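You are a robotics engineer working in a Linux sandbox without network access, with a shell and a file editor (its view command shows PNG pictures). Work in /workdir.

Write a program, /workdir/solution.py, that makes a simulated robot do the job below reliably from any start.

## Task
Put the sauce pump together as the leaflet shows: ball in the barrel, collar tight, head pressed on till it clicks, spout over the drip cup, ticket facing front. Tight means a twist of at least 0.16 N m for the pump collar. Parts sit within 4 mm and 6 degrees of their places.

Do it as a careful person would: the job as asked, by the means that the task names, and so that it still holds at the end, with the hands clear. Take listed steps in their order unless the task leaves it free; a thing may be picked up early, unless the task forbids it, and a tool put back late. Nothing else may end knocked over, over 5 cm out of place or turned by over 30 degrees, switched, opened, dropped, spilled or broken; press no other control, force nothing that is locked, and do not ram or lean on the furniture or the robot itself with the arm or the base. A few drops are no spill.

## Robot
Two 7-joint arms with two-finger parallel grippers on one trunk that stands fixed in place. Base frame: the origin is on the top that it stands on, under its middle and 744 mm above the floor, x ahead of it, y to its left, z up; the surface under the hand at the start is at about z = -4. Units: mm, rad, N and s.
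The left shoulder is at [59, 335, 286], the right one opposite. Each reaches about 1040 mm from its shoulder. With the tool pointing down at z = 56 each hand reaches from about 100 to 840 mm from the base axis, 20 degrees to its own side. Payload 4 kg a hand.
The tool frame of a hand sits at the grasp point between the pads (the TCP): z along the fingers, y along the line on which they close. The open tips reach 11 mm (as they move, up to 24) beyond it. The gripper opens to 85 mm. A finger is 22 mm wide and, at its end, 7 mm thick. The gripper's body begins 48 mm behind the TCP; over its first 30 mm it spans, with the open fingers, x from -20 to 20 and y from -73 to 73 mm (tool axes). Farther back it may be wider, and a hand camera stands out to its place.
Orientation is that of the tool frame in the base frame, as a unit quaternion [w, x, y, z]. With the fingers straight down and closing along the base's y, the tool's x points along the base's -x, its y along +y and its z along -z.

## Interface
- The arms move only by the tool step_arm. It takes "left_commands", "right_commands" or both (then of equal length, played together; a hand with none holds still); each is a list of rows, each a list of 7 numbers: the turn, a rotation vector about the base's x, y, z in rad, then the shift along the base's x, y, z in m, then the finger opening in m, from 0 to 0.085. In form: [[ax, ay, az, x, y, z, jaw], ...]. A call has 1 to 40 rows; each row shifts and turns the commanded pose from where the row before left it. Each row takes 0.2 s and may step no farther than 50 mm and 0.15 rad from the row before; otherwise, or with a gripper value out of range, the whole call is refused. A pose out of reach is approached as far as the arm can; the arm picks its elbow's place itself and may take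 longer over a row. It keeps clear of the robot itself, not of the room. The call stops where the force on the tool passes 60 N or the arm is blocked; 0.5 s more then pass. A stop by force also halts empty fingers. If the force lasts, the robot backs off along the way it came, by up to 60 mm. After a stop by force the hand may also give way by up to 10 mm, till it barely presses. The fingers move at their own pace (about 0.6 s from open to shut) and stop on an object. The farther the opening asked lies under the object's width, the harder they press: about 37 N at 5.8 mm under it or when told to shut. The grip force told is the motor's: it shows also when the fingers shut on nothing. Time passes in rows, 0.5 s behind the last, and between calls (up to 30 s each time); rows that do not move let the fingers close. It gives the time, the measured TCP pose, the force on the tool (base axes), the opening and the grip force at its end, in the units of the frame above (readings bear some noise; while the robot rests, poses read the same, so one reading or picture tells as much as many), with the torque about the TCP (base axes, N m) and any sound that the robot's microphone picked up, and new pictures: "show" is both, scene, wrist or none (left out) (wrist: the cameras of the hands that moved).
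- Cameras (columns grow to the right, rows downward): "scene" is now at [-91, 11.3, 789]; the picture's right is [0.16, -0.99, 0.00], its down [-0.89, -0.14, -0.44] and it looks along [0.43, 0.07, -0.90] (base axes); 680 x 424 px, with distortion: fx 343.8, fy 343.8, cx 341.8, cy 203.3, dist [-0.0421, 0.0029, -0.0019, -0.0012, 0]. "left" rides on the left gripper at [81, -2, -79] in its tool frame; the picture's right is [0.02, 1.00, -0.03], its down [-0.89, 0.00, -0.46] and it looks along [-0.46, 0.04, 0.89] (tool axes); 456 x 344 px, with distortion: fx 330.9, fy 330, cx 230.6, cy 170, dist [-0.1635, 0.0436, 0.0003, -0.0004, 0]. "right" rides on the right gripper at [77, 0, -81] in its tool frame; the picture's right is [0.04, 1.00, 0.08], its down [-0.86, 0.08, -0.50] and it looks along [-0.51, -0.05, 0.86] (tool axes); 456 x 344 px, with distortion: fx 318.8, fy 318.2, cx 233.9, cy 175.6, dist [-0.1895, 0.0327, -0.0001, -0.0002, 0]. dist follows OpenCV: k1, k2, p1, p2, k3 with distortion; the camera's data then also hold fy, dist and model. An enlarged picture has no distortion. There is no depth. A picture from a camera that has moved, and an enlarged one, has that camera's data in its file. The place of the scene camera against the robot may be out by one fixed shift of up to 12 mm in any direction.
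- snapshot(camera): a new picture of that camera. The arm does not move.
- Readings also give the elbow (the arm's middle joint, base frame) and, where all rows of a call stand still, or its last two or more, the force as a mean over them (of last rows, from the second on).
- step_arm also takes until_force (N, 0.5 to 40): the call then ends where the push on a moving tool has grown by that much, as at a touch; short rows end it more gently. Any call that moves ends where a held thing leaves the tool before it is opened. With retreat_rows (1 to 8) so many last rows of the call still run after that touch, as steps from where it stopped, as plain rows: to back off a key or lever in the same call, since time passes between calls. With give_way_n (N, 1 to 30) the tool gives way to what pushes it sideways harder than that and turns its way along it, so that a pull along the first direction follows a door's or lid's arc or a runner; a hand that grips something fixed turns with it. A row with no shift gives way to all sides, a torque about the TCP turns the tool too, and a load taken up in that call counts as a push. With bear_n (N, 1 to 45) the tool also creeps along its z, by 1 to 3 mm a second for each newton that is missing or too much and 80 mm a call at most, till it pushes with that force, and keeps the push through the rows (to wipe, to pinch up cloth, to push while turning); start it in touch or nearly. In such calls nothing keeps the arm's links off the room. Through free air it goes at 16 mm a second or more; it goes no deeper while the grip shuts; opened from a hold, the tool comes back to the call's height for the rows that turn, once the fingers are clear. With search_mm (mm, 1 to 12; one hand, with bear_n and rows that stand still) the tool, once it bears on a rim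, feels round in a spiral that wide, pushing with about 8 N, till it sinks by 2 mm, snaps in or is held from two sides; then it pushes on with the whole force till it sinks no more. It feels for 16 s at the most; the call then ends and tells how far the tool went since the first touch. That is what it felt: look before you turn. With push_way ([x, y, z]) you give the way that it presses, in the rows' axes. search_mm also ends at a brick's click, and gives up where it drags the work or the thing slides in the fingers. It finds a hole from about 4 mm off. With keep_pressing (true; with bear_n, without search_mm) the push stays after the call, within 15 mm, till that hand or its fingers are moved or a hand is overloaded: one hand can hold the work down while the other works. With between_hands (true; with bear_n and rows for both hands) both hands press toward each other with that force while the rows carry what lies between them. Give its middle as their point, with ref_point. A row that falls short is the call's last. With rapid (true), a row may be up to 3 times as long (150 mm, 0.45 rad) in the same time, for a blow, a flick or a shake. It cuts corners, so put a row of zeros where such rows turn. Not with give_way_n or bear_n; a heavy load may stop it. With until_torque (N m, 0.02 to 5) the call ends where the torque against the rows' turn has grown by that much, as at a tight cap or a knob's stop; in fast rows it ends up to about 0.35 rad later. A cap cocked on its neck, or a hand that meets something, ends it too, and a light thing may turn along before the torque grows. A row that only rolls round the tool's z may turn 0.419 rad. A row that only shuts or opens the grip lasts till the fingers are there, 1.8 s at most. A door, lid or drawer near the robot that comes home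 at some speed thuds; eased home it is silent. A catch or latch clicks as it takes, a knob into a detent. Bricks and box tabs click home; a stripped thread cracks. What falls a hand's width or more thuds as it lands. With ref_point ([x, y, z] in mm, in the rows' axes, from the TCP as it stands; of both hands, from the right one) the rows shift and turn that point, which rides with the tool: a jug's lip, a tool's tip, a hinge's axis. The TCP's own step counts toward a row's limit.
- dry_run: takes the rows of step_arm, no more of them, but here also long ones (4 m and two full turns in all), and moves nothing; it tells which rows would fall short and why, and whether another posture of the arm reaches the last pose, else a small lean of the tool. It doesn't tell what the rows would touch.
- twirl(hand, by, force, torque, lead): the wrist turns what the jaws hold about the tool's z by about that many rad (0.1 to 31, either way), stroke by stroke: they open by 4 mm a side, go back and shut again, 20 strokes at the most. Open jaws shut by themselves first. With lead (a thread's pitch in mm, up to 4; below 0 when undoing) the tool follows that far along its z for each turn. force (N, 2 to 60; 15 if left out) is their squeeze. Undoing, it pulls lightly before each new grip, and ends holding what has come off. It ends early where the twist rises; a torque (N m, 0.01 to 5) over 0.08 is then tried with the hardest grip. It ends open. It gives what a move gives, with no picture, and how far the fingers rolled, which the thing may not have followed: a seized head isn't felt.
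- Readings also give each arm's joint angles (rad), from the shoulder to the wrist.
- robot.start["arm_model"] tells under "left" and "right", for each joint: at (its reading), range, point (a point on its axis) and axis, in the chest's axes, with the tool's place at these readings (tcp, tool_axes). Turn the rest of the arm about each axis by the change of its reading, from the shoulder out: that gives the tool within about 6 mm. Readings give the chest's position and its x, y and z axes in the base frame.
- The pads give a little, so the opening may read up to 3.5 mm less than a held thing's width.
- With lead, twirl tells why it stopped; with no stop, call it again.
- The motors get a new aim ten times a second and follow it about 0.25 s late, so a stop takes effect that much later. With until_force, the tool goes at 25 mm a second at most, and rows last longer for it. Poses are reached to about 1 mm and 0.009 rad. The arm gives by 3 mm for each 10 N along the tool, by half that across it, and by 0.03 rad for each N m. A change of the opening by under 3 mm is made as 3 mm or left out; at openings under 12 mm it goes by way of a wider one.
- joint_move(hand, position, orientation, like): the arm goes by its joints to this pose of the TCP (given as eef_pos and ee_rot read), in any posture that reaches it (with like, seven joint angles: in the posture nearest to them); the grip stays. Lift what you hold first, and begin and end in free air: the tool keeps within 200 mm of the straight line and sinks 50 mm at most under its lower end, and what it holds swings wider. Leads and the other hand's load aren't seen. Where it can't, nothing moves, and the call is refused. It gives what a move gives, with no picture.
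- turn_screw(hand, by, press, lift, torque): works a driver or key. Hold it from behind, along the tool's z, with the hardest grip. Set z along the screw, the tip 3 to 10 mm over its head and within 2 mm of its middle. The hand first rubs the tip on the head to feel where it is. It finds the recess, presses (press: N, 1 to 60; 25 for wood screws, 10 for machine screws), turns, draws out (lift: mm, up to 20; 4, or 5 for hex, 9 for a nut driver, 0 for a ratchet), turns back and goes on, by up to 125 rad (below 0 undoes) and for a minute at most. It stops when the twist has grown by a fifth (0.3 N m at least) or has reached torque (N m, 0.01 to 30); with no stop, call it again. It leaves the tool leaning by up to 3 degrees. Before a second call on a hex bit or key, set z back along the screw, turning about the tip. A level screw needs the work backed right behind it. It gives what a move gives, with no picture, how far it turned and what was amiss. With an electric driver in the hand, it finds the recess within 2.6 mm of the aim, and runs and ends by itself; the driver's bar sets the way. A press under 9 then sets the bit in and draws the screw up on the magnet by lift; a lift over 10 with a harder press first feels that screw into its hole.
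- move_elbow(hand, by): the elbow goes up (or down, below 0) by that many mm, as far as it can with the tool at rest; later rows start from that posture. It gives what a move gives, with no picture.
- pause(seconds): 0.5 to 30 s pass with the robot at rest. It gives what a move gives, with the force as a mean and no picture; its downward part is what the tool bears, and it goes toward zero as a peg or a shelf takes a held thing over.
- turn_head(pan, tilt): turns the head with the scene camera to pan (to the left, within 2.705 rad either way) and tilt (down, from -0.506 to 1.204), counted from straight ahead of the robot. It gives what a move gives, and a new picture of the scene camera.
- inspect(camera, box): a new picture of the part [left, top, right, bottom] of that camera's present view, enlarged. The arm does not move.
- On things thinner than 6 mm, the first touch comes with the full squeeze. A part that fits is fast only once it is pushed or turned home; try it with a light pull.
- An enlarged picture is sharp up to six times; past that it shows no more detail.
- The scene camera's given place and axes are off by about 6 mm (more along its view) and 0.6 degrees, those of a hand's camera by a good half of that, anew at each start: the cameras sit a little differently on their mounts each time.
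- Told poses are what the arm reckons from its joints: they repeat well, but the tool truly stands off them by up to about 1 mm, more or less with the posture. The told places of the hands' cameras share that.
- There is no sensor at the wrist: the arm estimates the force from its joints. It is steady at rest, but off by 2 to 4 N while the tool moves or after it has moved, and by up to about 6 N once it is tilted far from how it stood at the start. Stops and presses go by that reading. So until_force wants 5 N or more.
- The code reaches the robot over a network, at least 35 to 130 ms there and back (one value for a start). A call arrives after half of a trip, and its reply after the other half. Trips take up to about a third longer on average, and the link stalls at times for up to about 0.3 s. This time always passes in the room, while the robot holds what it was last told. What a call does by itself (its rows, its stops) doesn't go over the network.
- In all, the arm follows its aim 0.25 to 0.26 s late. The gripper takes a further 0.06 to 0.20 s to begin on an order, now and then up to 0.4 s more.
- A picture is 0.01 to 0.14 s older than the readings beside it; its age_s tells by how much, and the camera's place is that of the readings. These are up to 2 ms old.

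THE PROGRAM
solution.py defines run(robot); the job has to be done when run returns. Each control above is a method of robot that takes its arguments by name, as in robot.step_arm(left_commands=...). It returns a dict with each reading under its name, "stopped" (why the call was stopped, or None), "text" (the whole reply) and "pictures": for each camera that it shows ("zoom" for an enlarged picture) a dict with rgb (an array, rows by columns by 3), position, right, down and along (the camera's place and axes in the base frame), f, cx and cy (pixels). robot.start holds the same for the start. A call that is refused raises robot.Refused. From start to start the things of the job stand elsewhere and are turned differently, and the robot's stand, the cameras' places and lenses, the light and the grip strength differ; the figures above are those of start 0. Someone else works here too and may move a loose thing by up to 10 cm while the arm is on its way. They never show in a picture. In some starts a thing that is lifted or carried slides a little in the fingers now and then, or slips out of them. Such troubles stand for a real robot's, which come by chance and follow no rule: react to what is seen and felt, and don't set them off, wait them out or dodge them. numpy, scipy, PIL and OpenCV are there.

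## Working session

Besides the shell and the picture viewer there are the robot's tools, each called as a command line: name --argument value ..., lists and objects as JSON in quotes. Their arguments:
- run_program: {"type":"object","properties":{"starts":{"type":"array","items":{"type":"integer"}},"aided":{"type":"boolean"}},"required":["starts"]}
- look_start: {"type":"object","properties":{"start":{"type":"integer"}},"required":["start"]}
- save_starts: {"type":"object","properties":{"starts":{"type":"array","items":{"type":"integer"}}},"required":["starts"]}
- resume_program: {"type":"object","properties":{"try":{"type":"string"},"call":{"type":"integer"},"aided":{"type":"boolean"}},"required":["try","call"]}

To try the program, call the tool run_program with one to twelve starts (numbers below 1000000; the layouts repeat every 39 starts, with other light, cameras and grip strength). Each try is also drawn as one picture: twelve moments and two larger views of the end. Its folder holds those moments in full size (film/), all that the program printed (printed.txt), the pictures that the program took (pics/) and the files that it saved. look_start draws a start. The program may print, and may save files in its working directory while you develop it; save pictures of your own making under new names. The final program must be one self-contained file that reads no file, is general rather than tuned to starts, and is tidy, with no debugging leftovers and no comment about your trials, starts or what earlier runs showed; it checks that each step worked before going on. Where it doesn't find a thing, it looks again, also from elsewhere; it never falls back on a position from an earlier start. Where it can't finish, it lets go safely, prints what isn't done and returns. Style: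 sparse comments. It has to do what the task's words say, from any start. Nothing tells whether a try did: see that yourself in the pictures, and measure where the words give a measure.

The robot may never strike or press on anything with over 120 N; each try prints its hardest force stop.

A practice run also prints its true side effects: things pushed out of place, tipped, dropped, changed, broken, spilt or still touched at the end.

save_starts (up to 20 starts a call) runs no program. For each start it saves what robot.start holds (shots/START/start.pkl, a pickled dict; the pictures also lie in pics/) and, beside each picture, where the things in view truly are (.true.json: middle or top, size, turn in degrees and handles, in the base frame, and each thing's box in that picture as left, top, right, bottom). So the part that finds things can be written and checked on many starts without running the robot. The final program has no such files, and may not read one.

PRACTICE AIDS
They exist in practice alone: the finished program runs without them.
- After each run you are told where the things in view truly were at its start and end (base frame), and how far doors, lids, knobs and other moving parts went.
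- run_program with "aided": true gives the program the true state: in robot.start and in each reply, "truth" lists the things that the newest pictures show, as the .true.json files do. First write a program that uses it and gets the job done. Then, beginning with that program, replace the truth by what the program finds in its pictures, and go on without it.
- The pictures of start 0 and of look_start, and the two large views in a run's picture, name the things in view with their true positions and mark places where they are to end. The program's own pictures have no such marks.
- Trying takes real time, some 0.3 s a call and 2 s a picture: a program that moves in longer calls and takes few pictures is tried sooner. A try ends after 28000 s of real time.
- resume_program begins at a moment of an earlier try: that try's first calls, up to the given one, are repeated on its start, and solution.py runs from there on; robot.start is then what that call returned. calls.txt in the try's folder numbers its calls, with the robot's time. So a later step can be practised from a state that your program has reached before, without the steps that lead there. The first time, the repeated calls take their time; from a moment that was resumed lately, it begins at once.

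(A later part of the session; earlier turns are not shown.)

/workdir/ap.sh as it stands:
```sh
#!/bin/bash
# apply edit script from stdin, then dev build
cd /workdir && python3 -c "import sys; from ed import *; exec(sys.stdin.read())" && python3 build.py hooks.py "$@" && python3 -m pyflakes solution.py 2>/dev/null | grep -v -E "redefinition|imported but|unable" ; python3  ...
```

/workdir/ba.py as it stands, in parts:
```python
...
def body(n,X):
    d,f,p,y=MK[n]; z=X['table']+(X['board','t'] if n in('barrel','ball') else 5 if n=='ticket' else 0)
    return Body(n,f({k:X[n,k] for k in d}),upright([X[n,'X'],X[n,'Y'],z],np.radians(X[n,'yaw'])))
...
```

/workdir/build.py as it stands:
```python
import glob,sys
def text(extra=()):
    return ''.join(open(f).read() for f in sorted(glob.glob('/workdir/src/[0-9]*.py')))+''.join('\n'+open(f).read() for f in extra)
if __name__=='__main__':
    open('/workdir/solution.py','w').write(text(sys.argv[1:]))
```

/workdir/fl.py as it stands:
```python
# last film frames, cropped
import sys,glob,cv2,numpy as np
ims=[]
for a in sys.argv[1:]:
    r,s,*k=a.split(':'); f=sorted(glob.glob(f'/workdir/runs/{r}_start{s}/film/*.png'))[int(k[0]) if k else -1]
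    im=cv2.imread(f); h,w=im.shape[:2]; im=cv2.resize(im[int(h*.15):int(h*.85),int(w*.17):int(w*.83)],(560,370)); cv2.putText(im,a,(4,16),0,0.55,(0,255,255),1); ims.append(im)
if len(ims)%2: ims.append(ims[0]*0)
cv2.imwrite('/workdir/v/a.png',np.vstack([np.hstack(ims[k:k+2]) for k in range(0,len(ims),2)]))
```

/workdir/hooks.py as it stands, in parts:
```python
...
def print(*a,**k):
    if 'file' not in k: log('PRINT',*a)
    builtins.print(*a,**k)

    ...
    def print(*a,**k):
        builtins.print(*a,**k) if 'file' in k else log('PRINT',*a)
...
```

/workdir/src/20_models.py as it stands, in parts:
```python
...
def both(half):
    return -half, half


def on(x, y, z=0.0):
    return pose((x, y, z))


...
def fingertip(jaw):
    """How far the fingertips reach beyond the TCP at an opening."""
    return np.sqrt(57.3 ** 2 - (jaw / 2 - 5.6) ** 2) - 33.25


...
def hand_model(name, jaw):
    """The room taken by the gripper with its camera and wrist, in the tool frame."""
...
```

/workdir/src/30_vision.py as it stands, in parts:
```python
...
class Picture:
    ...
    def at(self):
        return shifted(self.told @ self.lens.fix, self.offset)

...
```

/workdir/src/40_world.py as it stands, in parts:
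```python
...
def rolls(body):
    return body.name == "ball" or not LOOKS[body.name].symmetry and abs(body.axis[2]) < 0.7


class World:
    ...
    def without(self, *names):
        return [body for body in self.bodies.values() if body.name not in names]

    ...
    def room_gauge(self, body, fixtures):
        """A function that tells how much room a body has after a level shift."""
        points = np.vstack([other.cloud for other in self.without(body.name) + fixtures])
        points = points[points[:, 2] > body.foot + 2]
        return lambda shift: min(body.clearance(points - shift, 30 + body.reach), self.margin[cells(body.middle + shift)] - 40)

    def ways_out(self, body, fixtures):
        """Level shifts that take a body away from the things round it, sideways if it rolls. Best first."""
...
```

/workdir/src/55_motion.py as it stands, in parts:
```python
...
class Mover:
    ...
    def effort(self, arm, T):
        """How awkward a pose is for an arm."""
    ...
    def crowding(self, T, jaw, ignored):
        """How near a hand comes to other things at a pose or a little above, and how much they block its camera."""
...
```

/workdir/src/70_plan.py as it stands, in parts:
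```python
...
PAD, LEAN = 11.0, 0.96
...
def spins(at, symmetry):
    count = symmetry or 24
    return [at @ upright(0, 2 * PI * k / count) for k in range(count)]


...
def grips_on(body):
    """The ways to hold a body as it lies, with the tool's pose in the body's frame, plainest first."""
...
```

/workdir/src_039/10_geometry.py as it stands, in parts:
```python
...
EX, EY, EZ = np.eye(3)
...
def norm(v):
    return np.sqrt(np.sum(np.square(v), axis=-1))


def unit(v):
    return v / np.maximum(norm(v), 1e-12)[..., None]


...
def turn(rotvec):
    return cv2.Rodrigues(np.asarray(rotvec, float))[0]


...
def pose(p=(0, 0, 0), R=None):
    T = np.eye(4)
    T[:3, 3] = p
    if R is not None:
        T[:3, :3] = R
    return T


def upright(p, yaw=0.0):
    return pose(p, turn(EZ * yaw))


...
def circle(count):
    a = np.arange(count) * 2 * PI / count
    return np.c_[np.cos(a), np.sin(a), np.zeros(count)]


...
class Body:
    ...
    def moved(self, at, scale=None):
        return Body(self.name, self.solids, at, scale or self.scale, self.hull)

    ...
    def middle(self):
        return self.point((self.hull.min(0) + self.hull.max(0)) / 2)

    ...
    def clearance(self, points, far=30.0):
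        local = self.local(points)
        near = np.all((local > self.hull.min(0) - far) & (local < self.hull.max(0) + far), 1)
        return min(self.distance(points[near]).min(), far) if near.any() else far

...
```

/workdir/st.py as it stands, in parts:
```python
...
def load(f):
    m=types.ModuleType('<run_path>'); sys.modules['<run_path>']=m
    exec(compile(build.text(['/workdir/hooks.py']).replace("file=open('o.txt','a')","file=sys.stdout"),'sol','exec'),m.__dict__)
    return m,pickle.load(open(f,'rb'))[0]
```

```bash
cd /workdir && ./ap.sh <<'EOF'
sub('80','''        ways = self.world.ways_out(body, self.rig.fixtures)
        if rolls(body):
            ways = [unit(way) * stroke for stroke in (32, 16) for way in ways]
        for way, leans in itertools.product(ways, ([0], both(0.45))):
            spot = body.middle - unit(way) * min(norm(way) / 2 - 8, 0.35 * (body.top - body.foot))
''','''        for way, leans in itertools.product(self.world.ways_out(body, self.rig.fixtures), ([0], both(0.45))):
            if rolls(body):
                way = unit(way) * (18 if any(leans) else 32)
            spot = body.middle - unit(way) * min(0.3 * norm(way), 0.35 * (body.top - body.foot))
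''')
EOF
cat src/60*
```

```text
# ---------------------------------------------------------------- looking

def read_print(pictures, ticket):
    """Turns the ticket's frame so that its print faces along minus x, with the blank margin at the foot."""
    flip, backward, inverted = pose(EZ * ticket.height, turn(EX * PI)), 0.0, 0.0
    ticket = ticket.moved(ticket.at @ flip) if ticket.axis[2] < -0.5 else ticket
    y, z = np.mgrid[-20:21, 16:41].reshape(2, -1)
    for picture in pictures:
        facing = unit(picture.eye - ticket.middle) @ ticket.at[:3, 0]
        face = ticket.point(np.c_[np.full(len(y), 2 * np.sign(facing)), y, z])
        pixels = picture.project(face)
        seen = picture.inside(pixels) & in_sight(face, picture.eye, picture.others(ticket))
        if abs(facing) > 0.15 and seen.mean() > 0.3:
            light, top = sample(picture.image, pixels)[:, 1] * seen, seen & (z > 33)
            ink = light < 0.8 * cv2.morphologyEx(light.reshape(41, -1), cv2.MORPH_CLOSE, np.ones((13, 1))).ravel()
            printed = ramp(ink[seen].mean(), 0.03, 0.12)
            backward += facing * seen.mean() * (printed - 0.5)
            if top.sum() > 170:
                inverted += abs(facing) * printed * (0.5 - ramp(ink[top].mean(), 0.01, 0.08))
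    return ticket.moved(ticket.at @ (flip if inverted > 0.15 else HERE) @ upright(0, PI * (backward > 0)))


def agreement(pictures, body, coloured=0.85):
    """How well the pictures show a body where it is thought to be, from 0 to 1."""
    weights, scores = weights_of(pictures, body), np.array([picture.score(body, 0.5, coloured) for picture in pictures])
    return weights @ scores - 0.5 * np.sqrt(weights @ (scores - weights @ scores) ** 2)


def find_mouth(pictures, pot):
    """Turns the pot, a cube from outside, so that its open face is where the pictures show an inner rim."""

    def openness(body):
        rim = Body(body.name, POT_RIM, body.at, body.scale)
        return np.mean([picture.score(rim, 0.4) - 0.55 for picture in pictures
                        if unit(picture.eye - rim.middle) @ rim.axis > 0.25 and picture.share_seen(rim) > 0.3] or 0)

    def fitted(body):
        body, = fit(pictures, [Estimate(body, 6, 0.15, 0.001, pose(body.middle))], 6, 4)
        return agreement(pictures, body) + openness(body) / 4 + 0.03 * (body.axis @ pot.axis > 0.7), body

    if openness(pot) > 0.1:
        return pot
    centre, turns = on(0, 0, pot.height / 2), [0 * EX, EX * PI, *circle(4) * PI / 2]
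    merit, best = max((fitted(pot.moved(pot.at @ centre @ pose(R=turn(way)) @ inverse(centre))) for way in turns), key=first)
    return fitted(best)[1] if merit > 0.55 else pot


def settle(pictures, guess):
    """The pose of a thing that lies near a guess and may be tilted in any way."""
    span, blur, weights = 12 + 0.4 * guess.reach, 1 + guess.reach / 25, weights_of(pictures, guess) + 0.2
    centred = pose(-guess.scale * guess.local(guess.middle))
    turns = Rotation.random(2400 // (LOOKS[guess.name].symmetry or 4), 0).as_matrix()
    tries = sorted((guess.moved(pose(guess.middle, R) @ centred) for R in turns),
                   key=lambda body: -weights @ [picture.best_shift(body, span, blur, 0.85)[1] for picture in pictures])
    for count, span, width in (30, span, 2 * blur), (8, 2 * blur, blur):
        tries = [fit(pictures, [Estimate(body, span, 0.2, 0.001, pose(body.middle))], span, width, width / 4)[0]
                 for body in tries[:count]]
        tries.sort(key=lambda body: -weights @ [p.score(body, width / 4, 0.85) * p.share_seen(body) ** 0.5 for p in pictures])
    return tries[0]


class Sight:
    """Finds and measures things with all three cameras."""

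    CLEAR, SURE, LIKELY = 0.62, 0.45, 0.27

    def __init__(self, rig, world, mover):
        self.rig, self.world, self.mover = rig, world, mover

    def survey(self):
        self.mover.park_all()
        lens = self.rig.scene
        corners = lens.pixels(self.rig.head, np.array([(x, y, z) for x, z in ((-90, 0), (780, 280)) for y in both(680)]))
        data = self.rig.mosaic(lens, np.maximum(corners.min(0), 0), np.minimum(corners.max(0), lens.size), 3, 4)
        overview = Picture(data, lens, self.rig.bodies())
        self.world.map_table(overview)
        return overview

    def view(self, bodies, arm=None, border=10.0, lenses=None):
        """Close-ups of some bodies from each camera that sees them. The given arm's camera is trusted most."""
        names, robot = [body.name for body in bodies], self.rig.bodies()
        screens = [body for body in robot + self.world.without() if body.name not in names]
        points, pictures = np.vstack([thinned(body.cloud, 200) for body in bodies]), []
        for lens in lenses or self.rig.lenses:
            at = self.rig.viewpoint(lens)
            seen = points[lens.covers(at, points) & in_sight(points, at[:3, 3], screens)]
            if len(seen) > 0.08 * len(points):
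                picture = Picture(self.rig.close_up(lens, seen, border), lens, robot, names, seen.mean(0))
                picture.screens = screens + bodies
                if arm and lens is arm.lens:
                    picture.slack = 0.2
                pictures.append(picture)
        return pictures

    def measure(self, body, arm=None, span=5.0, rise=9.0):
        """The body's pose as the cameras see it now, how well they agree, and how many good views there were."""
        pictures = self.view([body], arm, span + 6)
        if not pictures:
            return body, 0.0, 0
        if body.name == "spring":
            best = max(pictures, key=lambda picture: picture.share_seen(body) * picture.density(body.middle))
            phases = [body.moved(body.at @ upright(0, k * PI / 3)) for k in range(6)]
            body = max(phases, key=lambda phase: best.best_shift(phase, span, 0.4)[1])
        gap, frame = self.world.gap_under(body), pose(pictures[0].focus)
        rests = abs(gap) < 2.4 and body.foot < self.world.table + 15
        body, rise = body.moved(shifted(body.at, -gap * rests * EZ)), 0 if rests else rise
        spin = 0.0 if is_upright(body) and not LOOKS[body.name].symmetry else 0.15
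        sway, twist = spin * EZ, (0, 0, 0) if body.name == "ball" else (0.02, 0.02, 0.1)
        if body.name == "ticket" and is_upright(body):
            frame, sway, twist = upright(body.origin, body.yaw), 0.2 * EY, (0.02, 0.06, 0.05)
        body = best_place(pictures, body, frame, (span, span, rise), sway)
        if body.name == "head" and is_upright(body):
            body = best_place(pictures, body, upright(body.origin, body.yaw), (span, 0, rise), 0.22 * EY)
        estimate = Estimate(body, (2, 2, 2 if rise else 0.3), twist, 0.01, frame)
        body = fit(pictures, [estimate], 1.0, 1.2)[0].resized(self.world.scale, pictures[0].focus)
        if body.name == "ticket":
            body = read_print(pictures, body)
        elif body.name == "pot":
            body = find_mouth(pictures, body)
        elif not LOOKS[body.name].symmetry and abs(body.axis[2]) < 0.9:
            body = body.moved(body.at @ upright(0, heading(-body.at[2, :3])))
        score = agreement(pictures, body) * (body.foot > self.world.table - 4)
        return body, score, sum(picture.share_seen(body) > 0.4 for picture in pictures)

    def measure_held(self, arm, parent):
        """Measures how a part sits in the fingers, together with the thing that is to take it."""
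        frame = arm.at @ on(0, 0, fingertip(arm.opening) - 8)
        others, turns = [self.world[parent]] if parent else [], arm.load.name != "ball"
        best, found = self.LIKELY, None
        for span, twist in ((11, 0.35), (22, 1.3)):
            pictures = self.view([arm.held] + others, arm, 40 * twist)
            if parent == "lid":
                others = [best_place(pictures, others[0], HERE, (5, 5, 0), 0 * EZ)]
            held = best_place(pictures, arm.held, frame, (span, 0, span), EY * twist * turns, span / 9)
            estimates = [Estimate(held, (2, 0.4, 2), np.multiply((0.01, 0.03, 0.02), turns), 0.002, frame)]
            estimates += [Estimate(body, (1, 1, 0.3), (0.003, 0.003, 0.01), 0.001, pose(body.middle)) for body in others]
            bodies = fit(pictures, estimates, span / 11, span / 9)
            if held.name == "ticket":
                bodies[0] = read_print(pictures, bodies[0])
            score = agreement(pictures, bodies[0], 0.6)
            if score > best:
                best, found = score + 0.08, bodies
            if score > self.SURE:
                break
        if not found:
            raise Trouble(f"the {arm.load.name} is not seen in the fingers")
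        arm.load = found[0].moved(inverse(arm.at) @ found[0].at)
        for body in found[1:]:
            self.world.put(body)

    def point_camera(self, target, distance, slant, screens=()):
        rolls = np.linspace(-2.4, 2.4, 9)
        options = [(arm, arm.gaze(target, distance, roll, slant)) for arm in self.rig.arms for roll in rolls]
        clear = [(arm, T) for arm, T in options if in_sight(target[None], (T @ arm.mount)[:3, 3], screens)[0]]
        return self.mover.visit(clear if len(clear) > 3 else options, 85.0)[0]

    def look_down_on(self, body):
        slant = 0.3 if body.name == "spring" else 0.0
        return self.measure(body, self.point_camera(body.middle, 290, slant, self.world.without(body.name)))

    def contents(self, barrel):
        """Which parts lie in the barrel. Seen from above, they show light against its dark floor."""
        lens = self.point_camera(barrel.point((0, 0, 70)), 290, 0.0).lens
        picture = Picture(self.rig.close_up(lens, barrel.corners, 10), lens)

        def light(radii, z):
            rings = np.vstack([circle(48) * radius + EZ * z for radius in radii])
            return sample(picture.image, picture.project(barrel.point(rings))).mean(1)

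        dark, zones = 0.15 * np.median(light([16], 116)), {"ball": range(2, 6), "spring": range(6, 14)}
        return [name for name, radii in zones.items() if np.mean(light(radii, 75) < dark) < 0.43]

    def update(self, body, least=LIKELY):
        """Measures a thing where it is expected. Returns whether it is there."""
        body, score, _ = self.measure(body, self.mover.busy)
        if score >= least:
            self.world.put(body)
        return score >= least

    def refresh(self, name):
        """Measures a thing again, and searches for it if it is not where it was."""
        if name in self.world.bodies:
            body, score, views = self.measure(self.world[name], self.mover.busy)
            if score < self.LIKELY or not views:
                with suppress(Trouble):
                    body, score, views = self.look_down_on(self.world[name])
            if score >= self.LIKELY:
                self.world.put(body)
                return body
        return self.search(name)

    def search(self, name):
        self.find([name], self.survey(), aslant=name != "ball")
        if name not in self.world.bodies:
            raise Missing(f"the {name} is nowhere to be seen")
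        return self.world[name]

    def check(self, names):
        """Makes sure that things still lie where they lay, as far as a camera sees them."""
        moved = []
        for body in [self.world[name] for name in names if name in self.world.bodies]:
            scores = []
            for lens in self.rig.lenses:
                if not scores or max(scores) < self.LIKELY:
                    scores += [picture.best_shift(body, 3, 0.5, True)[1] for picture in self.view([body], lenses=[lens])
                               if picture.share_seen(body) > 0.7]
            if scores and max(scores) < self.LIKELY:
                moved.append(body.name)
        for name in moved:
            with suppress(Trouble):
                self.refresh(name)

    def calibrate(self, overview):
        """Corrects all cameras by the finger pads and by the stand seen from several sides."""
        score, stand = (self.world.matches(overview, "stand", 0 * EZ, 0) + [(0, None)])[0]
        if score < self.LIKELY:
            raise Trouble("the stand is not in sight")
        self.world.put(stand)
        self.world.find_obstacles(overview)
        pictures, pads = self.view([stand], border=30), []
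        for arm in self.rig.arms:
            hand = pad_model(arm.side + " hand", arm.opening, arm.at)
            pads.append(Estimate(hand, 0.1, 0.001, 0))
            for side in (1, -1):
                pad = hand.point([(x, side * y, z) for x in both(11) for y in (42, 50) for z in (-26, 11)])
                pictures.append(Picture(self.rig.close_up(arm.lens, pad, 9), arm.lens, [hand], [hand.name], pad.mean(0)))
                pictures[-1].slack = 0.05
            for distance, roll, slant in ((330, 1.6, 0.5), (480, 0.0, 0.15), (330, -1.6, 0.5)):
                with suppress(Trouble):
                    self.mover.travel(arm, arm.within_reach(arm.gaze(stand.middle, distance, roll * arm.sign, slant)))
                    pictures += self.view([stand], arm, 30, [arm.lens])
            self.mover.park(arm)
        for span, width in ((24, 3.0), (3, 1.0)):
            estimate = Estimate(stand, 20, (0.002, 0.002, 0.1), 0.03)
            stand = fit(pictures, [estimate] + pads, span, width, lenses=self.rig.lenses)[0]
        if agreement([p for p in pictures if p.shows(stand)], stand) < self.LIKELY:
            raise Trouble("the cameras do not agree on the stand")
        self.world.put(stand.moved(upright(stand.origin, stand.yaw)))
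        self.world.table, self.world.scale = stand.origin[2], stand.scale
        self.world.map_table(overview)
        self.world.find_obstacles(overview)

    def hand_views(self):
        """Pictures from the hands into the well and all over the table."""
        well = self.world["stand"].origin
        places = [well] + [np.array([x, y * side, 0]) for x, y in ((160, 480), (400, 330), (130, 130)) for side in (1, -1)]
        for place in places:
            with suppress(Trouble):
                lens = self.point_camera(place, 430, 0.1 if place is well else 0.35).lens
                yield Picture(self.rig.mosaic(lens, np.zeros(2), 1.0 * lens.size, 2, 2), lens, self.rig.bodies())

    def verify(self, guess, least):
        """Measures a thing where it may be, from near by if in doubt. Returns the score and the body."""
        body, score, views = self.measure(guess)
        if score > max(least, self.LIKELY) and (views < 2 or score < self.SURE):
            with suppress(Trouble):
                body, score, views = self.look_down_on(body)
        return score * (views > 0), body

    def recognise(self, picture, name, aslant):
        """Looks for a thing in a picture, upright first, and checks the likely places from all sides."""
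        best, places, enough = (0.0, None), [], self.CLEAR if aslant else self.SURE
        for lying in [0 * EZ] + LOOKS[name].lying:
            matches = self.world.matches(picture, name, lying) if best[0] < enough else []
            places += matches
            for score, guess in matches[:3]:
                if score > max(0.17, 0.55 * matches[0][0]):
                    best = max(best, self.verify(guess, best[0]), key=first)
        places += [best] if best[0] > self.LIKELY else []
        for score, guess in distinct(places, 50)[:2] if aslant else ():
            if best[0] < enough and score > 0.1:
                pictures = self.view([guess], None, 15 + 0.6 * guess.reach)
                score, body = self.verify(settle(pictures, guess), best[0]) if pictures else best
                best, enough = (score, body) if score > best[0] + 0.05 else best, self.SURE
        return best

    def find(self, names, overview, aslant=False):
        """Searches for things anew, till it is sure of each or has looked everywhere."""
        doubtful = {name: (self.LIKELY + 0.05, None) for name in names}
        for name in names:
            self.world.bodies.pop(name, None)
        for picture in itertools.chain([overview], self.hand_views()):
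            for name in list(doubtful):
                score, body = self.recognise(picture, name, aslant)
                if score > self.SURE:
                    self.world.put(body)
                    del doubtful[name]
                elif score > doubtful[name][0]:
                    doubtful[name] = score, body
            if not doubtful:
                break
        for _, body in doubtful.values():
            if body:
                self.world.put(body)
```

resume_program --try "040_start80" --call 207 --aided true

```text
start 80: the program ran to its end; ended at 248 s after 130 calls; force stops 0; side effects: none; picture: runs/052_start80/film.png
truly, at the start (base frame, mm): square sauce pot middle [347.0, 99.0, 40.0], turned -106.0 degrees; sauce pot lid middle [131.0, 195.0, 5.0], turned 149.0 degrees; pump barrel middle [427.0, -222.0, 59.0], turned -99.0 degrees; pump spring middle [115.0, -72.0, 8.0], turned 66.0 degrees; pump plunger middle [411.0, -380.0, 24.0], turned -164.0 degrees; drip cup middle [176.0, -322.0, 4.0], turned 105.0 degrees; oyster sauce ticket middle [368.0, 256.0, 18.0], turned 142.0 degrees; pump collar middle [91.0, -220.0, 6.0], turned -105.0 degrees; pump head middle [269.0, -406.0, 4.0], turned -83.0 degrees; leaflet middle [575.0, -99.0, 124.0], turned -95.0 degrees; tasting cups carton middle [549.0, -517.0, 98.0], turned -76.0 degrees; draining board middle [355.0, -243.0, 13.0], turned -124.0 degrees
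truly, at the end (base frame, mm): square sauce pot middle [313.0, -20.0, 46.0], turned -92.0 degrees; sauce pot lid middle [131.0, 195.0, 5.0], turned 149.0 degrees; pump barrel middle [427.0, -222.0, 59.0], turned -99.0 degrees; valve ball middle [288.0, -265.0, 3.0], turned 107.0 degrees; pump spring middle [115.0, -72.0, 8.0], turned 66.0 degrees; pump plunger middle [411.0, -380.0, 24.0], turned -164.0 degrees; drip cup middle [176.0, -322.0, 4.0], turned 105.0 degrees; oyster sauce ticket middle [368.0, 256.0, 18.0], turned 142.0 degrees; pump collar middle [91.0, -220.0, 6.0], turned -105.0 degrees; pump head middle [269.0, -406.0, 4.0], turned -83.0 degrees; child shirts carton middle [494.0, 789.0, 98.0], turned -93.0 degrees; tasting cups carton middle [549.0, -517.0, 98.0], turned -76.0 degrees
```

resume_program --try "040_start83" --call 905 --aided true

```text
start 83: the program ran to its end; ended at 1148 s after 31 calls; force stops 0; side effects: none; picture: runs/053_start83/film.png
truly, at the start (base frame, mm): square sauce pot middle [415.0, 289.0, 47.0], turned -160.0 degrees; sauce pot lid middle [104.0, 170.0, 12.0], turned -126.0 degrees; pump barrel middle [460.0, -193.0, 67.0], turned 145.0 degrees; valve ball middle [380.0, -206.0, 10.0], turned 132.0 degrees; pump spring middle [485.0, -88.0, 15.0], turned -113.0 degrees; pump plunger middle [307.0, -70.0, 36.0], turned 146.0 degrees; drip cup middle [220.0, -20.0, 10.0], turned -86.0 degrees; oyster sauce ticket middle [357.0, 409.0, 25.0], turned 111.0 degrees; pump collar middle [104.0, -197.0, 13.0], turned -83.0 degrees; pump head middle [243.0, -384.0, 11.0], turned 62.0 degrees; leaflet middle [627.0, 24.0, 124.0], turned -93.0 degrees; draining board middle [399.0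, -202.0, 19.0], turned -90.0 degrees; tasting cups carton middle [672.0, -385.0, 92.0], turned -89.0 degrees; tasting cups carton middle [611.0, 503.0, 92.0], turned -98.0 degrees; ticket rest middle [357.0, 409.0, 5.0], turned -69.0 degrees
truly, at the end (base frame, mm): square sauce pot middle [374.0, 54.0, 53.0], turned 177.0 degrees; sauce pot lid middle [374.0, 55.0, 112.0], turned -93.0 degrees; pump plunger middle [373.0, 55.0, 155.0], turned 128.0 degrees; drip cup middle [281.0, 55.0, 16.0], turned -37.0 degrees; oyster sauce ticket middle [445.0, 149.0, -1.0], turned -33.0 degrees; pump collar middle [374.0, 55.0, 130.0], turned -2.0 degrees; pump head middle [332.0, 55.0, 192.0], turned -91.0 degrees; ticket rest middle [357.0, 408.0, 5.0], turned -70.0 degrees
```

```bash
cd /workdir && cut -c1-230 runs/053_start83/o.txt | head -40; grep -n "JOINT\|PRINT\|FAIL\|REFUSED" runs/052_start80/o.txt | cut -c1-200; python3 fl.py 053:83
```

```text
[905 0s 1140r] STEP ticket
[908 0s 1142r] m1 ticket 0.06 s0.00/0.55@1.0 l0.00/0.10@0.3 r0.00/0.46@1.0 at [316.2 -39.2  27.7] tilt 9.0 err [-128.8 -188.2   28.7]
[927 1128s 1167r] m2 ticket 0.86 s0.83/0.87@0.9 l0.89/0.90@1.0 at [445.  149.7   0. ] tilt 90.0 err [0.  0.7 1. ]
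[927 1128s 1167r] miss ticket 249.5 -48.8 140.8
[927 1128s 1168r] plan ticket 0.1r NONE
[927 1128s 1168r] plan ticket 0.1r NONE
[929 1128s 1169r] m3 ticket 0.84 s0.80/0.85@0.9 l0.89/0.90@1.0 at [444.3 151.1  -0. ] tilt 89.9 err [-0.7  2.1  1. ]
[929 1128s 1172r] PRINT Trouble with the ticket: no hand can get at the ticket.
[929 1128s 1172r] miss ticket 250.4 -48.9 140.7
[929 1128s 1172r] plan ticket 0.1r NONE
[929 1128s 1172r] plan ticket 0.1r NONE
[931 1128s 1176r] m4 ticket 0.85 s0.82/0.85@0.9 l0.90/0.90@1.0 at [444.3 151.1  -0.1] tilt 89.9 err [-0.7  2.1  0.9]
[931 1128s 1179r] PRINT Trouble with the ticket: no hand can get at the ticket.
[931 1128s 1179r] miss ticket 250.3 -48.9 140.9
[931 1128s 1179r] plan ticket 0.1r NONE
[931 1128s 1179r] plan ticket 0.1r NONE
[933 1128s 1183r] m5 ticket 0.85 s0.82/0.85@0.9 l0.90/0.90@1.0 at [444.3 151.1  -0. ] tilt 89.9 err [-0.7  2.1  1. ]
[933 1128s 1186r] PRINT Trouble with the ticket: no hand can get at the ticket.
[933 1128s 1186r] miss ticket 250.3 -48.9 140.9
[933 1128s 1186r] plan ticket 0.1r NONE
[933 1128s 1186r] plan ticket 0.1r NONE
[935 1128s 1190r] m6 ticket 0.85 s0.82/0.85@0.9 l0.90/0.91@1.0 at [444.3 151.   -0.1] tilt 89.9 err [-0.7  2.   0.9]
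[935 1128s 1193r] PRINT Trouble with the ticket: no hand can get at the ticket.
[935 1128s 1193r] FAIL ticket the ticket could not be put in its place
[935 1128s 1193r] END maxrss 298 cpu 22
2:[209 172s 155r] REFUSED joint_move was refused: it found no way there; nothing moved
3:[209 172s 155r] REFUSED joint_move was refused: it found no way there; nothing moved
4:[209 172s 155r] REFUSED joint_move was refused: it found no way there; nothing moved
9:[215 175s 160r] REFUSED joint_move was refused: it found no way there; nothing moved
10:[215 175s 160r] REFUSED joint_move was refused: it found no way there; nothing moved
11:[215 175s 160r] REFUSED joint_move was refused: it found no way there; nothing moved
12:[215 175s 161r] REFUSED joint_move was refused: it found no way there; nothing moved
13:[215 175s 161r] REFUSED joint_move was refused: it found no way there; nothing moved
14:[215 175s 161r] REFUSED joint_move was refused: it found no way there; nothing moved
15:[215 175s 162r] REFUSED joint_move was refused: it found no way there; nothing moved
16:[215 175s 162r] REFUSED joint_move was refused: it found no way there; nothing moved
17:[215 175s 162r] REFUSED joint_move was refused: it found no way there; nothing moved
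18:[215 175s 163r] REFUSED joint_move was refused: it found no way there; nothing moved
19:[215 175s 163r] REFUSED joint_move was refused: it found no way there; nothing moved
20:[215 175s 163r] REFUSED joint_move was refused: it found no way there; nothing moved
21:[215 175s 163r] PRINT Trouble with the pot: there is no clear way for the left hand.
26:[221 178s 167r] REFUSED joint_move was refused: it found no way there; nothing moved
27:[221 178s 168r] REFUSED joint_move was refused: it found no way there; nothing moved
28:[221 178s 168r] REFUSED joint_move was refused: it found no way there; nothing moved
29:[221 178s 168r] REFUSED joint_move was refused: it found no way there; nothing moved
30:[221 178s 169r] REFUSED joint_move was refused: it found no way there; nothing moved
31:[221 178s 169r] REFUSED joint_move was refused: it found no way there; nothing moved
32:[221 178s 169r] REFUSED joint_move was refused: it found no way there; nothing moved
33:[221 178s 170r] REFUSED joint_move was refused: it found no way there; nothing moved
34:[221 178s 170r] REFUSED joint_move was refused: it found no way there; nothing moved
35:[221 178s 170r] REFUSED joint_move was refused: it found no way there; nothing moved
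36:[221 178s 171r] REFUSED joint_move was refused: it found no way there; nothing moved
37:[221 178s 171r] REFUSED joint_move was refused: it found no way there; nothing moved
38:[221 178s 171r] PRINT Trouble with the pot: there is no clear way for the left hand.
43:[227 181s 175r] REFUSED joint_move was refused: it found no way there; nothing moved
44:[227 181s 175r] REFUSED joint_move was refused: it found no way there; nothing moved
45:[227 181s 176r] REFUSED joint_move was refused: it found no way there; nothing moved
46:[227 181s 176r] REFUSED joint_move was refused: it found no way there; nothing moved
47:[227 181s 176r] REFUSED joint_move was refused: it found no way there; nothing moved
48:[227 181s 177r] REFUSED joint_move was refused: it found no way there; nothing moved
49:[227 181s 177r] REFUSED joint_move was refused: it found no way there; nothing moved
50:[227 181s 177r] REFUSED joint_move was refused: it found no way there; nothing moved
51:[227 181s 177r] REFUSED joint_move was refused: it found no way there; nothing moved
52:[227 181s 178r] REFUSED joint_move was refused: it found no way there; nothing moved
53:[227 181s 178r] REFUSED joint_move was refused: it found no way there; nothing moved
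54:[227 181s 178r] REFUSED joint_move was refused: it found no way there; nothing moved
55:[227 181s 178r] PRINT Trouble with the pot: there is no clear way for the left hand.
60:[233 184s 182r] REFUSED joint_move was refused: it found no way there; nothing moved
61:[233 184s 182r] REFUSED joint_move was refused: it found no way there; nothing moved
62:[233 184s 182r] REFUSED joint_move was refused: it found no way there; nothing moved
63:[233 184s 183r] REFUSED joint_move was refused: it found no way there; nothing moved
64:[233 184s 183r] REFUSED joint_move was refused: it found no way there; nothing moved
65:[233 184s 183r] REFUSED joint_move was refused: it found no way there; nothing moved
66:[233 184s 184r] REFUSED joint_move was refused: it found no way there; nothing moved
67:[233 184s 184r] REFUSED joint_move was refused: it found no way there; nothing moved
68:[233 184s 184r] REFUSED joint_move was refused: it found no way there; nothing moved
69:[233 184s 185r] REFUSED joint_move was refused: it found no way there; nothing moved
70:[233 184s 185r] REFUSED joint_move was refused: it found no way there; nothing moved
71:[233 184s 185r] REFUSED joint_move was refused: it found no way there; nothing moved
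76:[252 199s 211r] JOINT left [0.887, 0.412, 1.431, 1.302, -0.417, 1.761, -0.166]
77:[253 203s 213r] JOINT left [0.503, 0.23, 0.688, 1.288, -0.147, 1.676, -0.456]
78:[254 206s 215r] JOINT left [-0.031, 0.213, -0.037, 1.264, 0.007, 1.669, -0.616]
```

View /workdir/v/a.png

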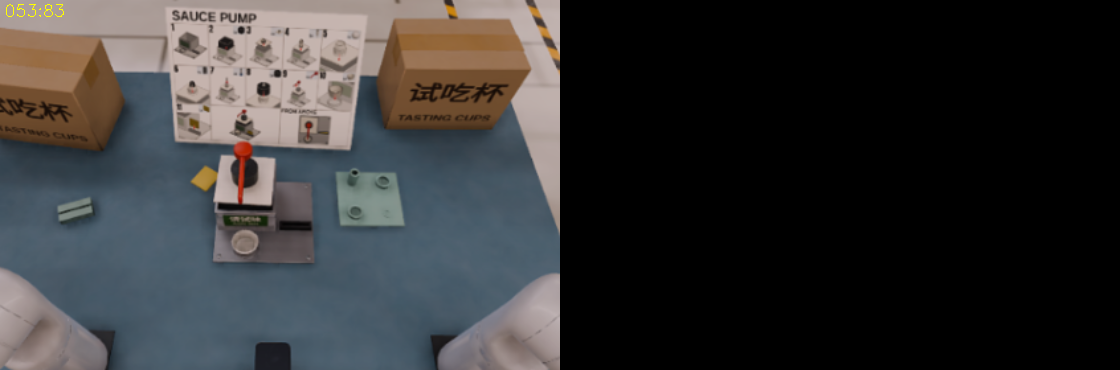

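```bash
cd /workdir && grep -v REFUSED runs/052_start80/o.txt | cut -c1-420 | head -40; cat st.py; ls runs/053_start83/*.pkl; grep -n "joint angles" runs/052_start80/texts.txt | head -8
```

```text
[207 0s 151r] STEP pot
[210 172s 156r] DRY left hand would fall short: row 8, 9, 10, 11, 12, 13, 14 (row 8: joint 1 at its end (1 is at the shoulder); short by 38.0 mm and 0.209 rad; another posture of the arm reaches the last pose)
[211 172s 156r] DRY left hand would fall short: row 9, 10, 11, 12, 13, 14, 15 (row 9: joint 1 at its end (1 is at the shoulder); short by 41.0 mm and 0.227 rad; another posture of the arm reaches the last pose)
[212 172s 156r] DRY left hand would fall short: row 9, 10, 11, 12, 13, 14, 15, 16 (row 9: joint 1 at its end (1 is at the shoulder); short by 42.0 mm and 0.227 rad; another posture of the arm reaches the last pose)
[213 172s 157r] DRY left hand would fall short: row 9, 10, 11, 12, 13, 14, 15, 16, 17 (row 9: joint 1, 6 at its end (1 is at the shoulder); short by 45.0 mm and 0.244 rad; another posture of the arm reaches the last pose)
[215 175s 163r] PRINT Trouble with the pot: there is no clear way for the left hand.
[217 176s 165r] DRY left hand would fall short: row 9, 10, 11, 12, 13, 14 (row 9: joint 1, 6 at its end (1 is at the shoulder); short by 29.0 mm and 0.314 rad; another posture of the arm reaches the last pose)
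[218 176s 165r] DRY left hand would fall short: row 10, 11, 12, 13, 14, 15 (row 10: joint 1, 6 at its end (1 is at the shoulder); short by 34.0 mm and 0.367 rad; another posture of the arm reaches the last pose)
[219 176s 166r] DRY left hand would fall short: row 10, 11, 12, 13, 15 (row 10: joint 1, 6 at its end (1 is at the shoulder); short by 12.0 mm and 0.122 rad; another posture of the arm reaches the last pose)
[220 176s 166r] DRY left hand would fall short: row 11, 12, 13, 14, 16 (row 11: joint 1 at its end (1 is at the shoulder); short by 13.0 mm and 0.14 rad; another posture of the arm reaches the last pose)
[221 178s 171r] PRINT Trouble with the pot: there is no clear way for the left hand.
[223 179s 173r] DRY left hand would fall short: row 4, 5, 6, 7, 8, 9, 10, 11 (row 4: joint 1, 6 at its end (1 is at the shoulder); short by 6.0 mm and 0.017 rad; another posture of the arm reaches the last pose)
[224 179s 173r] DRY left hand would fall short: row 4, 5, 6, 7, 8, 9, 10, 11 (row 4: joint 1, 6 at its end (1 is at the shoulder); short by 11.0 mm and 0.017 rad; another posture of the arm reaches the last pose)
[225 179s 173r] DRY left hand would fall short: row 5, 6, 7, 8, 9, 10, 11, 12 (row 5: joint 1, 6 at its end (1 is at the shoulder); short by 39.0 mm and 0.087 rad; another posture of the arm reaches the last pose)
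[226 179s 173r] DRY left hand would fall short: row 6, 7, 8, 9, 10, 11, 12, 13 (row 6: joint 1 at its end (1 is at the shoulder); short by 69.0 mm and 0.14 rad; another posture of the arm reaches the last pose)
[227 181s 178r] PRINT Trouble with the pot: there is no clear way for the left hand.
[229 183s 180r] DRY left hand would fall short: row 7 (row 7: joint 1, 6 at its end (1 is at the shoulder); short by 11.0 mm and 0.017 rad; another posture of the arm reaches the last pose)
[230 183s 180r] DRY left hand would fall short: row 8 (row 8: joint 1, 6 at its end (1 is at the shoulder); short by 13.0 mm and 0.035 rad; another posture of the arm reaches the last pose)
[231 183s 180r] DRY left hand would fall short: row 5 (row 5: joint 1, 6 at its end (1 is at the shoulder); short by 9.0 mm and 0.035 rad; another posture of the arm reaches the last pose)
[232 183s 180r] DRY left hand would fall short: row 6 (row 6: joint 1, 6 at its end (1 is at the shoulder); short by 19.0 mm and 0.07 rad; another posture of the arm reaches the last pose)
[236 191s 193r]   step_arm left {'until_force': 6.0} pos [377.1, 385.0, 97.8] F [0.5, -1.9, 2.4] open 2.9 stop: stopped in row 7 (left hand): the force on the tool changed by as much heard: None
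[241 194s 197r] m1 pot 0.84 s0.88/0.91@1.0 l0.80/0.82@0.9 r0.89/0.95@1.0 at [342.8 417.2  40.8] tilt 0.3 err [-0.2 -0.8  0.8]
[241 194s 197r] miss pot 438.4 -4.8 43.8
[250 194s 204r] plan pot 0.0r left cost 1.7 grip 0.4 tilt 0 roll -1.1
[252 199s 211r] JOINT left [0.887, 0.412, 1.431, 1.302, -0.417, 1.761, -0.166]
[253 203s 213r] JOINT left [0.503, 0.23, 0.688, 1.288, -0.147, 1.676, -0.456]
[254 206s 215r] JOINT left [-0.031, 0.213, -0.037, 1.264, 0.007, 1.669, -0.616]
[261 215s 222r] m2 pot 0.89 s0.90/0.92@1.0 l0.88/0.91@0.9 r0.89/0.95@1.0 at [343.3 417.6  40.7] tilt 0.3 err [ 0.3 -0.4  0.7]
[263 218s 225r]   step_arm left {'until_force': 8.0} pos [376.3, 450.0, 93.5] F [0.5, -1.1, 1.8] open 17.9 stop:  heard: None
[270 226s 237r] m3 pot 0.87 s0.94/0.95@0.9 l0.85/0.87@0.7 r0.85/0.87@0.9 at [312.8 -20.8 124.3] tilt 1.0 err [-0.2 -0.8  1.3]
[270 226s 237r] slide [-0.3 -1.1  7.1] [0.8 0.3 0.1]
[274 228s 243r] m4 pot 0.86 s0.95/0.96@0.9 l0.80/0.84@0.7 r0.87/0.89@0.9 at [311.9 -20.4 132.1] tilt 0.2 err [-0.1 -0.4  1.1]
[274 228s 243r] slide [ 0.4 -0.3  0.3] [ 0.3  0.  -0. ]
[276 235s 251r]   step_arm left {'until_force': 6.0} pos [360.5, -21.9, 105.9] F [1.9, -1.6, 1.9] open 2.9 stop: stopped in row 19 (left hand): the force on the tool changed by as muc heard: None
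[276 235s 251r] GAP 1.4523018906758693
[281 238s 255r] m5 pot 0.85 s0.91/0.92@0.7 l0.85/0.87@0.8 r0.84/0.86@0.7 at [313.4 -20.3  45.5] tilt 0.2 err [ 0.4 -0.3 -0.5]
[281 238s 255r] miss pot 0.8 -0.0 0.2
[285 248s 263r] END maxrss 152 cpu 7
# load a pickled Job state offline
import sys,types,pickle,build,time
def load(f):
    m=types.ModuleType('<run_path>'); sys.modules['<run_path>']=m
    exec(compile(build.text(['/workdir/hooks.py']).replace("file=open('o.txt','a')","file=sys.stdout"),'sol','exec'),m.__dict__)
    return m,pickle.load(open(f,'rb'))[0]
runs/053_start83/state_905.pkl
runs/053_start83/state_929.pkl
runs/053_start83/state_931.pkl
runs/053_start83/state_933.pkl
runs/053_start83/state_ticket.pkl
9:left_joint angles: [2.269, -0.405, 1.82, 1.299, 0.401, 1.73, -1.119]
17:right_joint angles: [-0.935, 0.34, 0.414, 1.452, -0.304, 1.854, -0.342]
34:left_joint angles: [2.372, -0.417, 1.836, 1.063, 0.435, 1.934, -1.108]
42:right_joint angles: [-0.935, 0.34, 0.414, 1.452, -0.304, 1.854, -0.342]
56:left_joint angles: [2.372, -0.417, 1.836, 1.065, 0.435, 1.934, -1.107]
65:right_joint angles: [-0.935, 0.34, 0.414, 1.452, -0.304, 1.854, -0.342]
79:left_joint angles: [2.372, -0.417, 1.836, 1.065, 0.435, 1.934, -1.107]
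88:right_joint angles: [-0.935, 0.34, 0.414, 1.452, -0.304, 1.854, -0.342]
```

```bash
cd /workdir && cat > t38.py <<'EOF'
from st import *
import numpy as np, itertools
m,j=load('runs/053_start83/state_931.pkl')
b=j.world['ticket']
print(b.middle,b.top,b.foot,j.world.table,[ (x.name,x.middle.round()) for x in j.world.without()])
room=j.world.room_gauge(b,j.rig.fixtures)
print('room0',room(np.zeros(3)))
print(j.world.ways_out(b,j.rig.fixtures))
for w in m.circle(12):
    print(w.round(1),[round(room(w*s)) for s in range(0,150,20)])
poses=[at@m.pose(m.EZ*m.fingertip(0),m.DOWN) for at in m.spins(m.upright((*b.middle[:2],b.top),0),12)]
for arm in j.rig.arms:
    print([(round(j.mover.effort(arm,T),1),round(j.mover.crowding(T,0,['ticket']),1)) for T in poses])
g=m.grips_on(b); print(len(g))
for x in g[:30]:
    T=b.at@x.tool; h=m.hand_model('hand',x.jaw).moved(T)
    print(round(x.cost,1),x.jaw,[round(j.mover.effort(a,T),1) for a in j.rig.arms],j.mover.crowding(T,x.jaw,['ticket']),[(o.name,round(h.clearance(o.cloud,16),1)) for o in j.world.without('ticket') if h.clearance(o.cloud,16)<5], round(h.foot-j.world.table,1))
EOF
python3 t38.py
```

```text
[444.3 151.1  -0.1] 1.9169310042576106 -2.022875224610535 -1.6411572271506203 [('stand', array([343.,  18.,  38.])), ('leaflet', array([627.,  25., 128.])), ('leaflet foot', array([627.,  25.,  10.])), ('carton 0', array([612., 505.,  98.])), ('carton 1', array([539., 841., 112.])), ('carton 2', array([ 673., -384.,   98.])), ('board', array([ 399., -201.,   20.])), ('rest', array([357., 409.,   6.])), ('pot', array([375.,  54.,  53.])), ('lid', array([374.,  55., 102.])), ('ball', array([376.,  54.,  79.])), ('spring', array([377.,  54., 104.])), ('head', array([332.,  55., 193.])), ('cup', array([282.,  55.,  16.])), ('ticket',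 array([444., 151.,  -0.]))]
room0 11.064680817710496
[array([-31.4,  62.5,   0. ]), array([-59.9,  67.2,   0. ]), array([ 3.5, 59.9,  0. ]), array([-14.2,  68.5,   0. ]), array([-91.9,  60.4,   0. ]), array([12.6, 38. ,  0. ]), array([16.5, 25.1,  0. ]), array([22.4, 20. ,  0. ])]
[1. 0. 0.] [11, 22, 24, 4, -2, -1, -1, 9]
[0.9 0.5 0. ] [11, 29, 30, 13, 1, -2, -1, -1]
[0.5 0.9 0. ] [11, 31, 45, 36, 27, 19, 21, 22]
[0. 1. 0.] [11, 28, 45, 64, 64, 64, 64, 64]
[-0.5  0.9  0. ] [11, 21, 37, 54, 64, 64, 64, 64]
[-0.9  0.5  0. ] [11, 12, 22, 32, 42, 52, 62, 64]
[-1.  0.  0.] [11, 3, 3, 2, 2, 2, 2, 2]
[-0.9 -0.5  0. ] [11, -1, -1, -1, -1, -1, -1, 1]
[-0.5 -0.9  0. ] [11, -1, -1, -1, 0, 1, 1, 1]
[-0. -1.  0.] [11, -1, -1, -1, -1, -1, -1, -1]
[ 0.5 -0.9  0. ] [11, 2, -1, 5, 14, 10, 0, -2]
[ 0.9 -0.5  0. ] [11, 12, 13, 11, -2, -2, -1, -1]
[(np.float64(0.9), inf), (np.float64(0.9), inf), (np.float64(0.9), inf), (np.float64(2.0), inf), (np.float64(5.4), inf), (inf, inf), (inf, inf), (np.float64(3.0), inf), (np.float64(1.2), inf), (np.float64(1.1), inf), (np.float64(1.0), inf), (np.float64(0.9), inf)]
[(np.float64(1.2), inf), (np.float64(1.2), inf), (np.float64(1.2), inf), (np.float64(1.3), inf), (np.float64(1.3), inf), (np.float64(1.5), inf), (np.float64(3.6), inf), (inf, inf), (inf, inf), (np.float64(5.1), inf), (np.float64(2.0), inf), (np.float64(1.2), inf)]
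12
11.6 65.55823334259375 [np.float64(0.9), np.float64(1.2)] inf [('pot', np.float64(-1.7)), ('lid', np.float64(-6.5))] 3.3
11.6 65.55823334259375 [np.float64(1.3), inf] inf [('pot', np.float64(-8.4)), ('lid', np.float64(-12.5))] 3.3
13.6 57.55823334259375 [np.float64(0.9), np.float64(1.2)] inf [('pot', np.float64(-1.7)), ('lid', np.float64(-6.5))] 1.3
13.6 57.55823334259375 [np.float64(1.3), inf] inf [('pot', np.float64(-8.4)), ('lid', np.float64(-12.5))] 1.3
13.7 65.55823334259375 [np.float64(0.9), np.float64(1.2)] inf [('stand', np.float64(-1.9)), ('pot', np.float64(-11.6)), ('lid', np.float64(-12.8))] 3.2
13.7 65.55823334259375 [np.float64(1.1), inf] inf [('stand', np.float64(-1.9)), ('pot', np.float64(-18.9)), ('lid', np.float64(-23.9)), ('ball', np.float64(1.4)), ('spring', np.float64(-9.5)), ('head', np.float64(2.5))] 3.2
15.7 57.55823334259375 [np.float64(0.9), np.float64(1.2)] inf [('stand', np.float64(-1.9)), ('pot', np.float64(-11.6)), ('lid', np.float64(-12.8))] 1.3
15.7 57.55823334259375 [np.float64(1.1), inf] inf [('stand', np.float64(-1.9)), ('pot', np.float64(-18.9)), ('lid', np.float64(-23.9)), ('ball', np.float64(1.4)), ('spring', np.float64(-9.5)), ('head', np.float64(2.5))] 1.3
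15.9 65.55823334259375 [np.float64(0.9), np.float64(1.2)] inf [('pot', np.float64(2.3)), ('lid', np.float64(-2.6))] 3.3
15.9 65.55823334259375 [np.float64(1.4), inf] inf [('pot', np.float64(-8.4)), ('lid', np.float64(-12.5))] 3.3
17.9 57.55823334259375 [np.float64(0.9), np.float64(1.2)] inf [('pot', np.float64(2.3)), ('lid', np.float64(-2.6))] 1.3
17.9 57.55823334259375 [np.float64(1.4), inf] inf [('pot', np.float64(-8.4)), ('lid', np.float64(-12.5))] 1.3
```

```bash
cd /workdir && ./ap.sh <<'EOF'
sub('80','''            if rolls(body):
                way = unit(way) * (18 if any(leans) else 32)
            spot = body.middle - unit(way) * min(0.3 * norm(way), 0.35 * (body.top - body.foot))
            places = [at @ pose(R=turn(EY * lean)) @ on(15 * lean, 0) for lean in leans
''','''            way = unit(way) * 28 if rolls(body) else way
            spot = body.middle - unit(way) * 0.3 * min(norm(way), body.top - body.foot)
            places = [at @ pose(R=turn(EY * lean)) @ on(-PAD * np.sign(lean), 0) for lean in leans
''')
EOF
```

```text
(no output)
```

resume_program --try "040_start83" --call 905 --aided true

```text
start 83: the program ran to its end; ended at 1199 s after 65 calls; force stops 0; side effects: none; picture: runs/054_start83/film.png
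truly, at the start (base frame, mm): square sauce pot middle [415.0, 289.0, 47.0], turned -160.0 degrees; sauce pot lid middle [104.0, 170.0, 12.0], turned -126.0 degrees; pump barrel middle [460.0, -193.0, 67.0], turned 145.0 degrees; valve ball middle [380.0, -206.0, 10.0], turned 132.0 degrees; pump spring middle [485.0, -88.0, 15.0], turned -113.0 degrees; pump plunger middle [307.0, -70.0, 36.0], turned 146.0 degrees; drip cup middle [220.0, -20.0, 10.0], turned -86.0 degrees; oyster sauce ticket middle [357.0, 409.0, 25.0], turned 111.0 degrees; pump collar middle [104.0, -197.0, 13.0], turned -83.0 degrees; pump head middle [243.0, -384.0, 11.0], turned 62.0 degrees; leaflet middle [627.0, 24.0, 124.0], turned -93.0 degrees; draining board middle [399.0, -202.0, 19.0], turned -90.0 degrees; tasting cups carton middle [672.0, -385.0, 92.0], turned -89.0 degrees; tasting cups carton middle [611.0, 503.0, 92.0], turned -98.0 degrees; ticket rest middle [357.0, 409.0, 5.0], turned -69.0 degrees
truly, at the end (base frame, mm): square sauce pot middle [374.0, 54.0, 53.0], turned 177.0 degrees; sauce pot lid middle [374.0, 55.0, 112.0], turned -93.0 degrees; pump plunger middle [373.0, 55.0, 155.0], turned 128.0 degrees; drip cup middle [281.0, 55.0, 16.0], turned -37.0 degrees; oyster sauce ticket middle [326.0, -45.0, 27.0], turned -90.0 degrees; pump collar middle [374.0, 55.0, 130.0], turned -2.0 degrees; pump head middle [332.0, 55.0, 192.0], turned -91.0 degrees; ticket rest middle [357.0, 408.0, 5.0], turned -70.0 degrees
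```

resume_program --try "040_start97" --call 207 --aided true

```text
start 97: the program ran to its end; ended at 346 s after 175 calls; force stops 0; side effects: none; picture: runs/055_start97/film.png
truly, at the start (base frame, mm): square sauce pot middle [356.0, 499.0, 46.0], turned -153.0 degrees; sauce pot lid middle [205.0, 279.0, 11.0], turned -61.0 degrees; pump barrel middle [426.0, -112.0, 65.0], turned 159.0 degrees; valve ball middle [347.0, -133.0, 9.0], turned 66.0 degrees; pump spring middle [355.0, -18.0, 14.0], turned 153.0 degrees; pump plunger middle [401.0, -21.0, 30.0], turned -53.0 degrees; drip cup middle [243.0, -65.0, 9.0], turned -54.0 degrees; oyster sauce ticket middle [185.0, 445.0, 24.0], turned 91.0 degrees; pump collar middle [144.0, -192.0, 12.0], turned 13.0 degrees; pump head middle [209.0, -293.0, 10.0], turned 111.0 degrees; leaflet middle [524.0, 216.0, 120.0], turned -91.0 degrees; draining board middle [386.0, -129.0, 18.0], turned -91.0 degrees; tasting cups carton middle [586.0, -330.0, 102.0], turned -89.0 degrees; tasting cups carton middle [494.0, 588.0, 102.0], turned -65.0 degrees; ticket rest middle [185.0, 445.0, 4.0], turned -89.0 degrees
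truly, at the end (base frame, mm): square sauce pot middle [277.0, 132.0, 52.0], turned -86.0 degrees; sauce pot lid middle [278.0, 133.0, 109.0], turned -86.0 degrees; pump barrel middle [476.0, -262.0, 12.0], turned -165.0 degrees; pump spring middle [355.0, -18.0, 14.0], turned 153.0 degrees; pump plunger middle [401.0, -21.0, 30.0], turned -53.0 degrees; drip cup middle [242.0, -64.0, 9.0], turned -53.0 degrees; oyster sauce ticket middle [185.0, 445.0, 24.0], turned 91.0 degrees; pump collar middle [144.0, -192.0, 12.0], turned 13.0 degrees; pump head middle [209.0, -293.0, 10.0], turned 111.0 degrees; tasting cups carton middle [494.0, 588.0, 102.0], turned -65.0 degrees; ticket rest middle [185.0, 445.0, 4.0], turned -89.0 degrees
```

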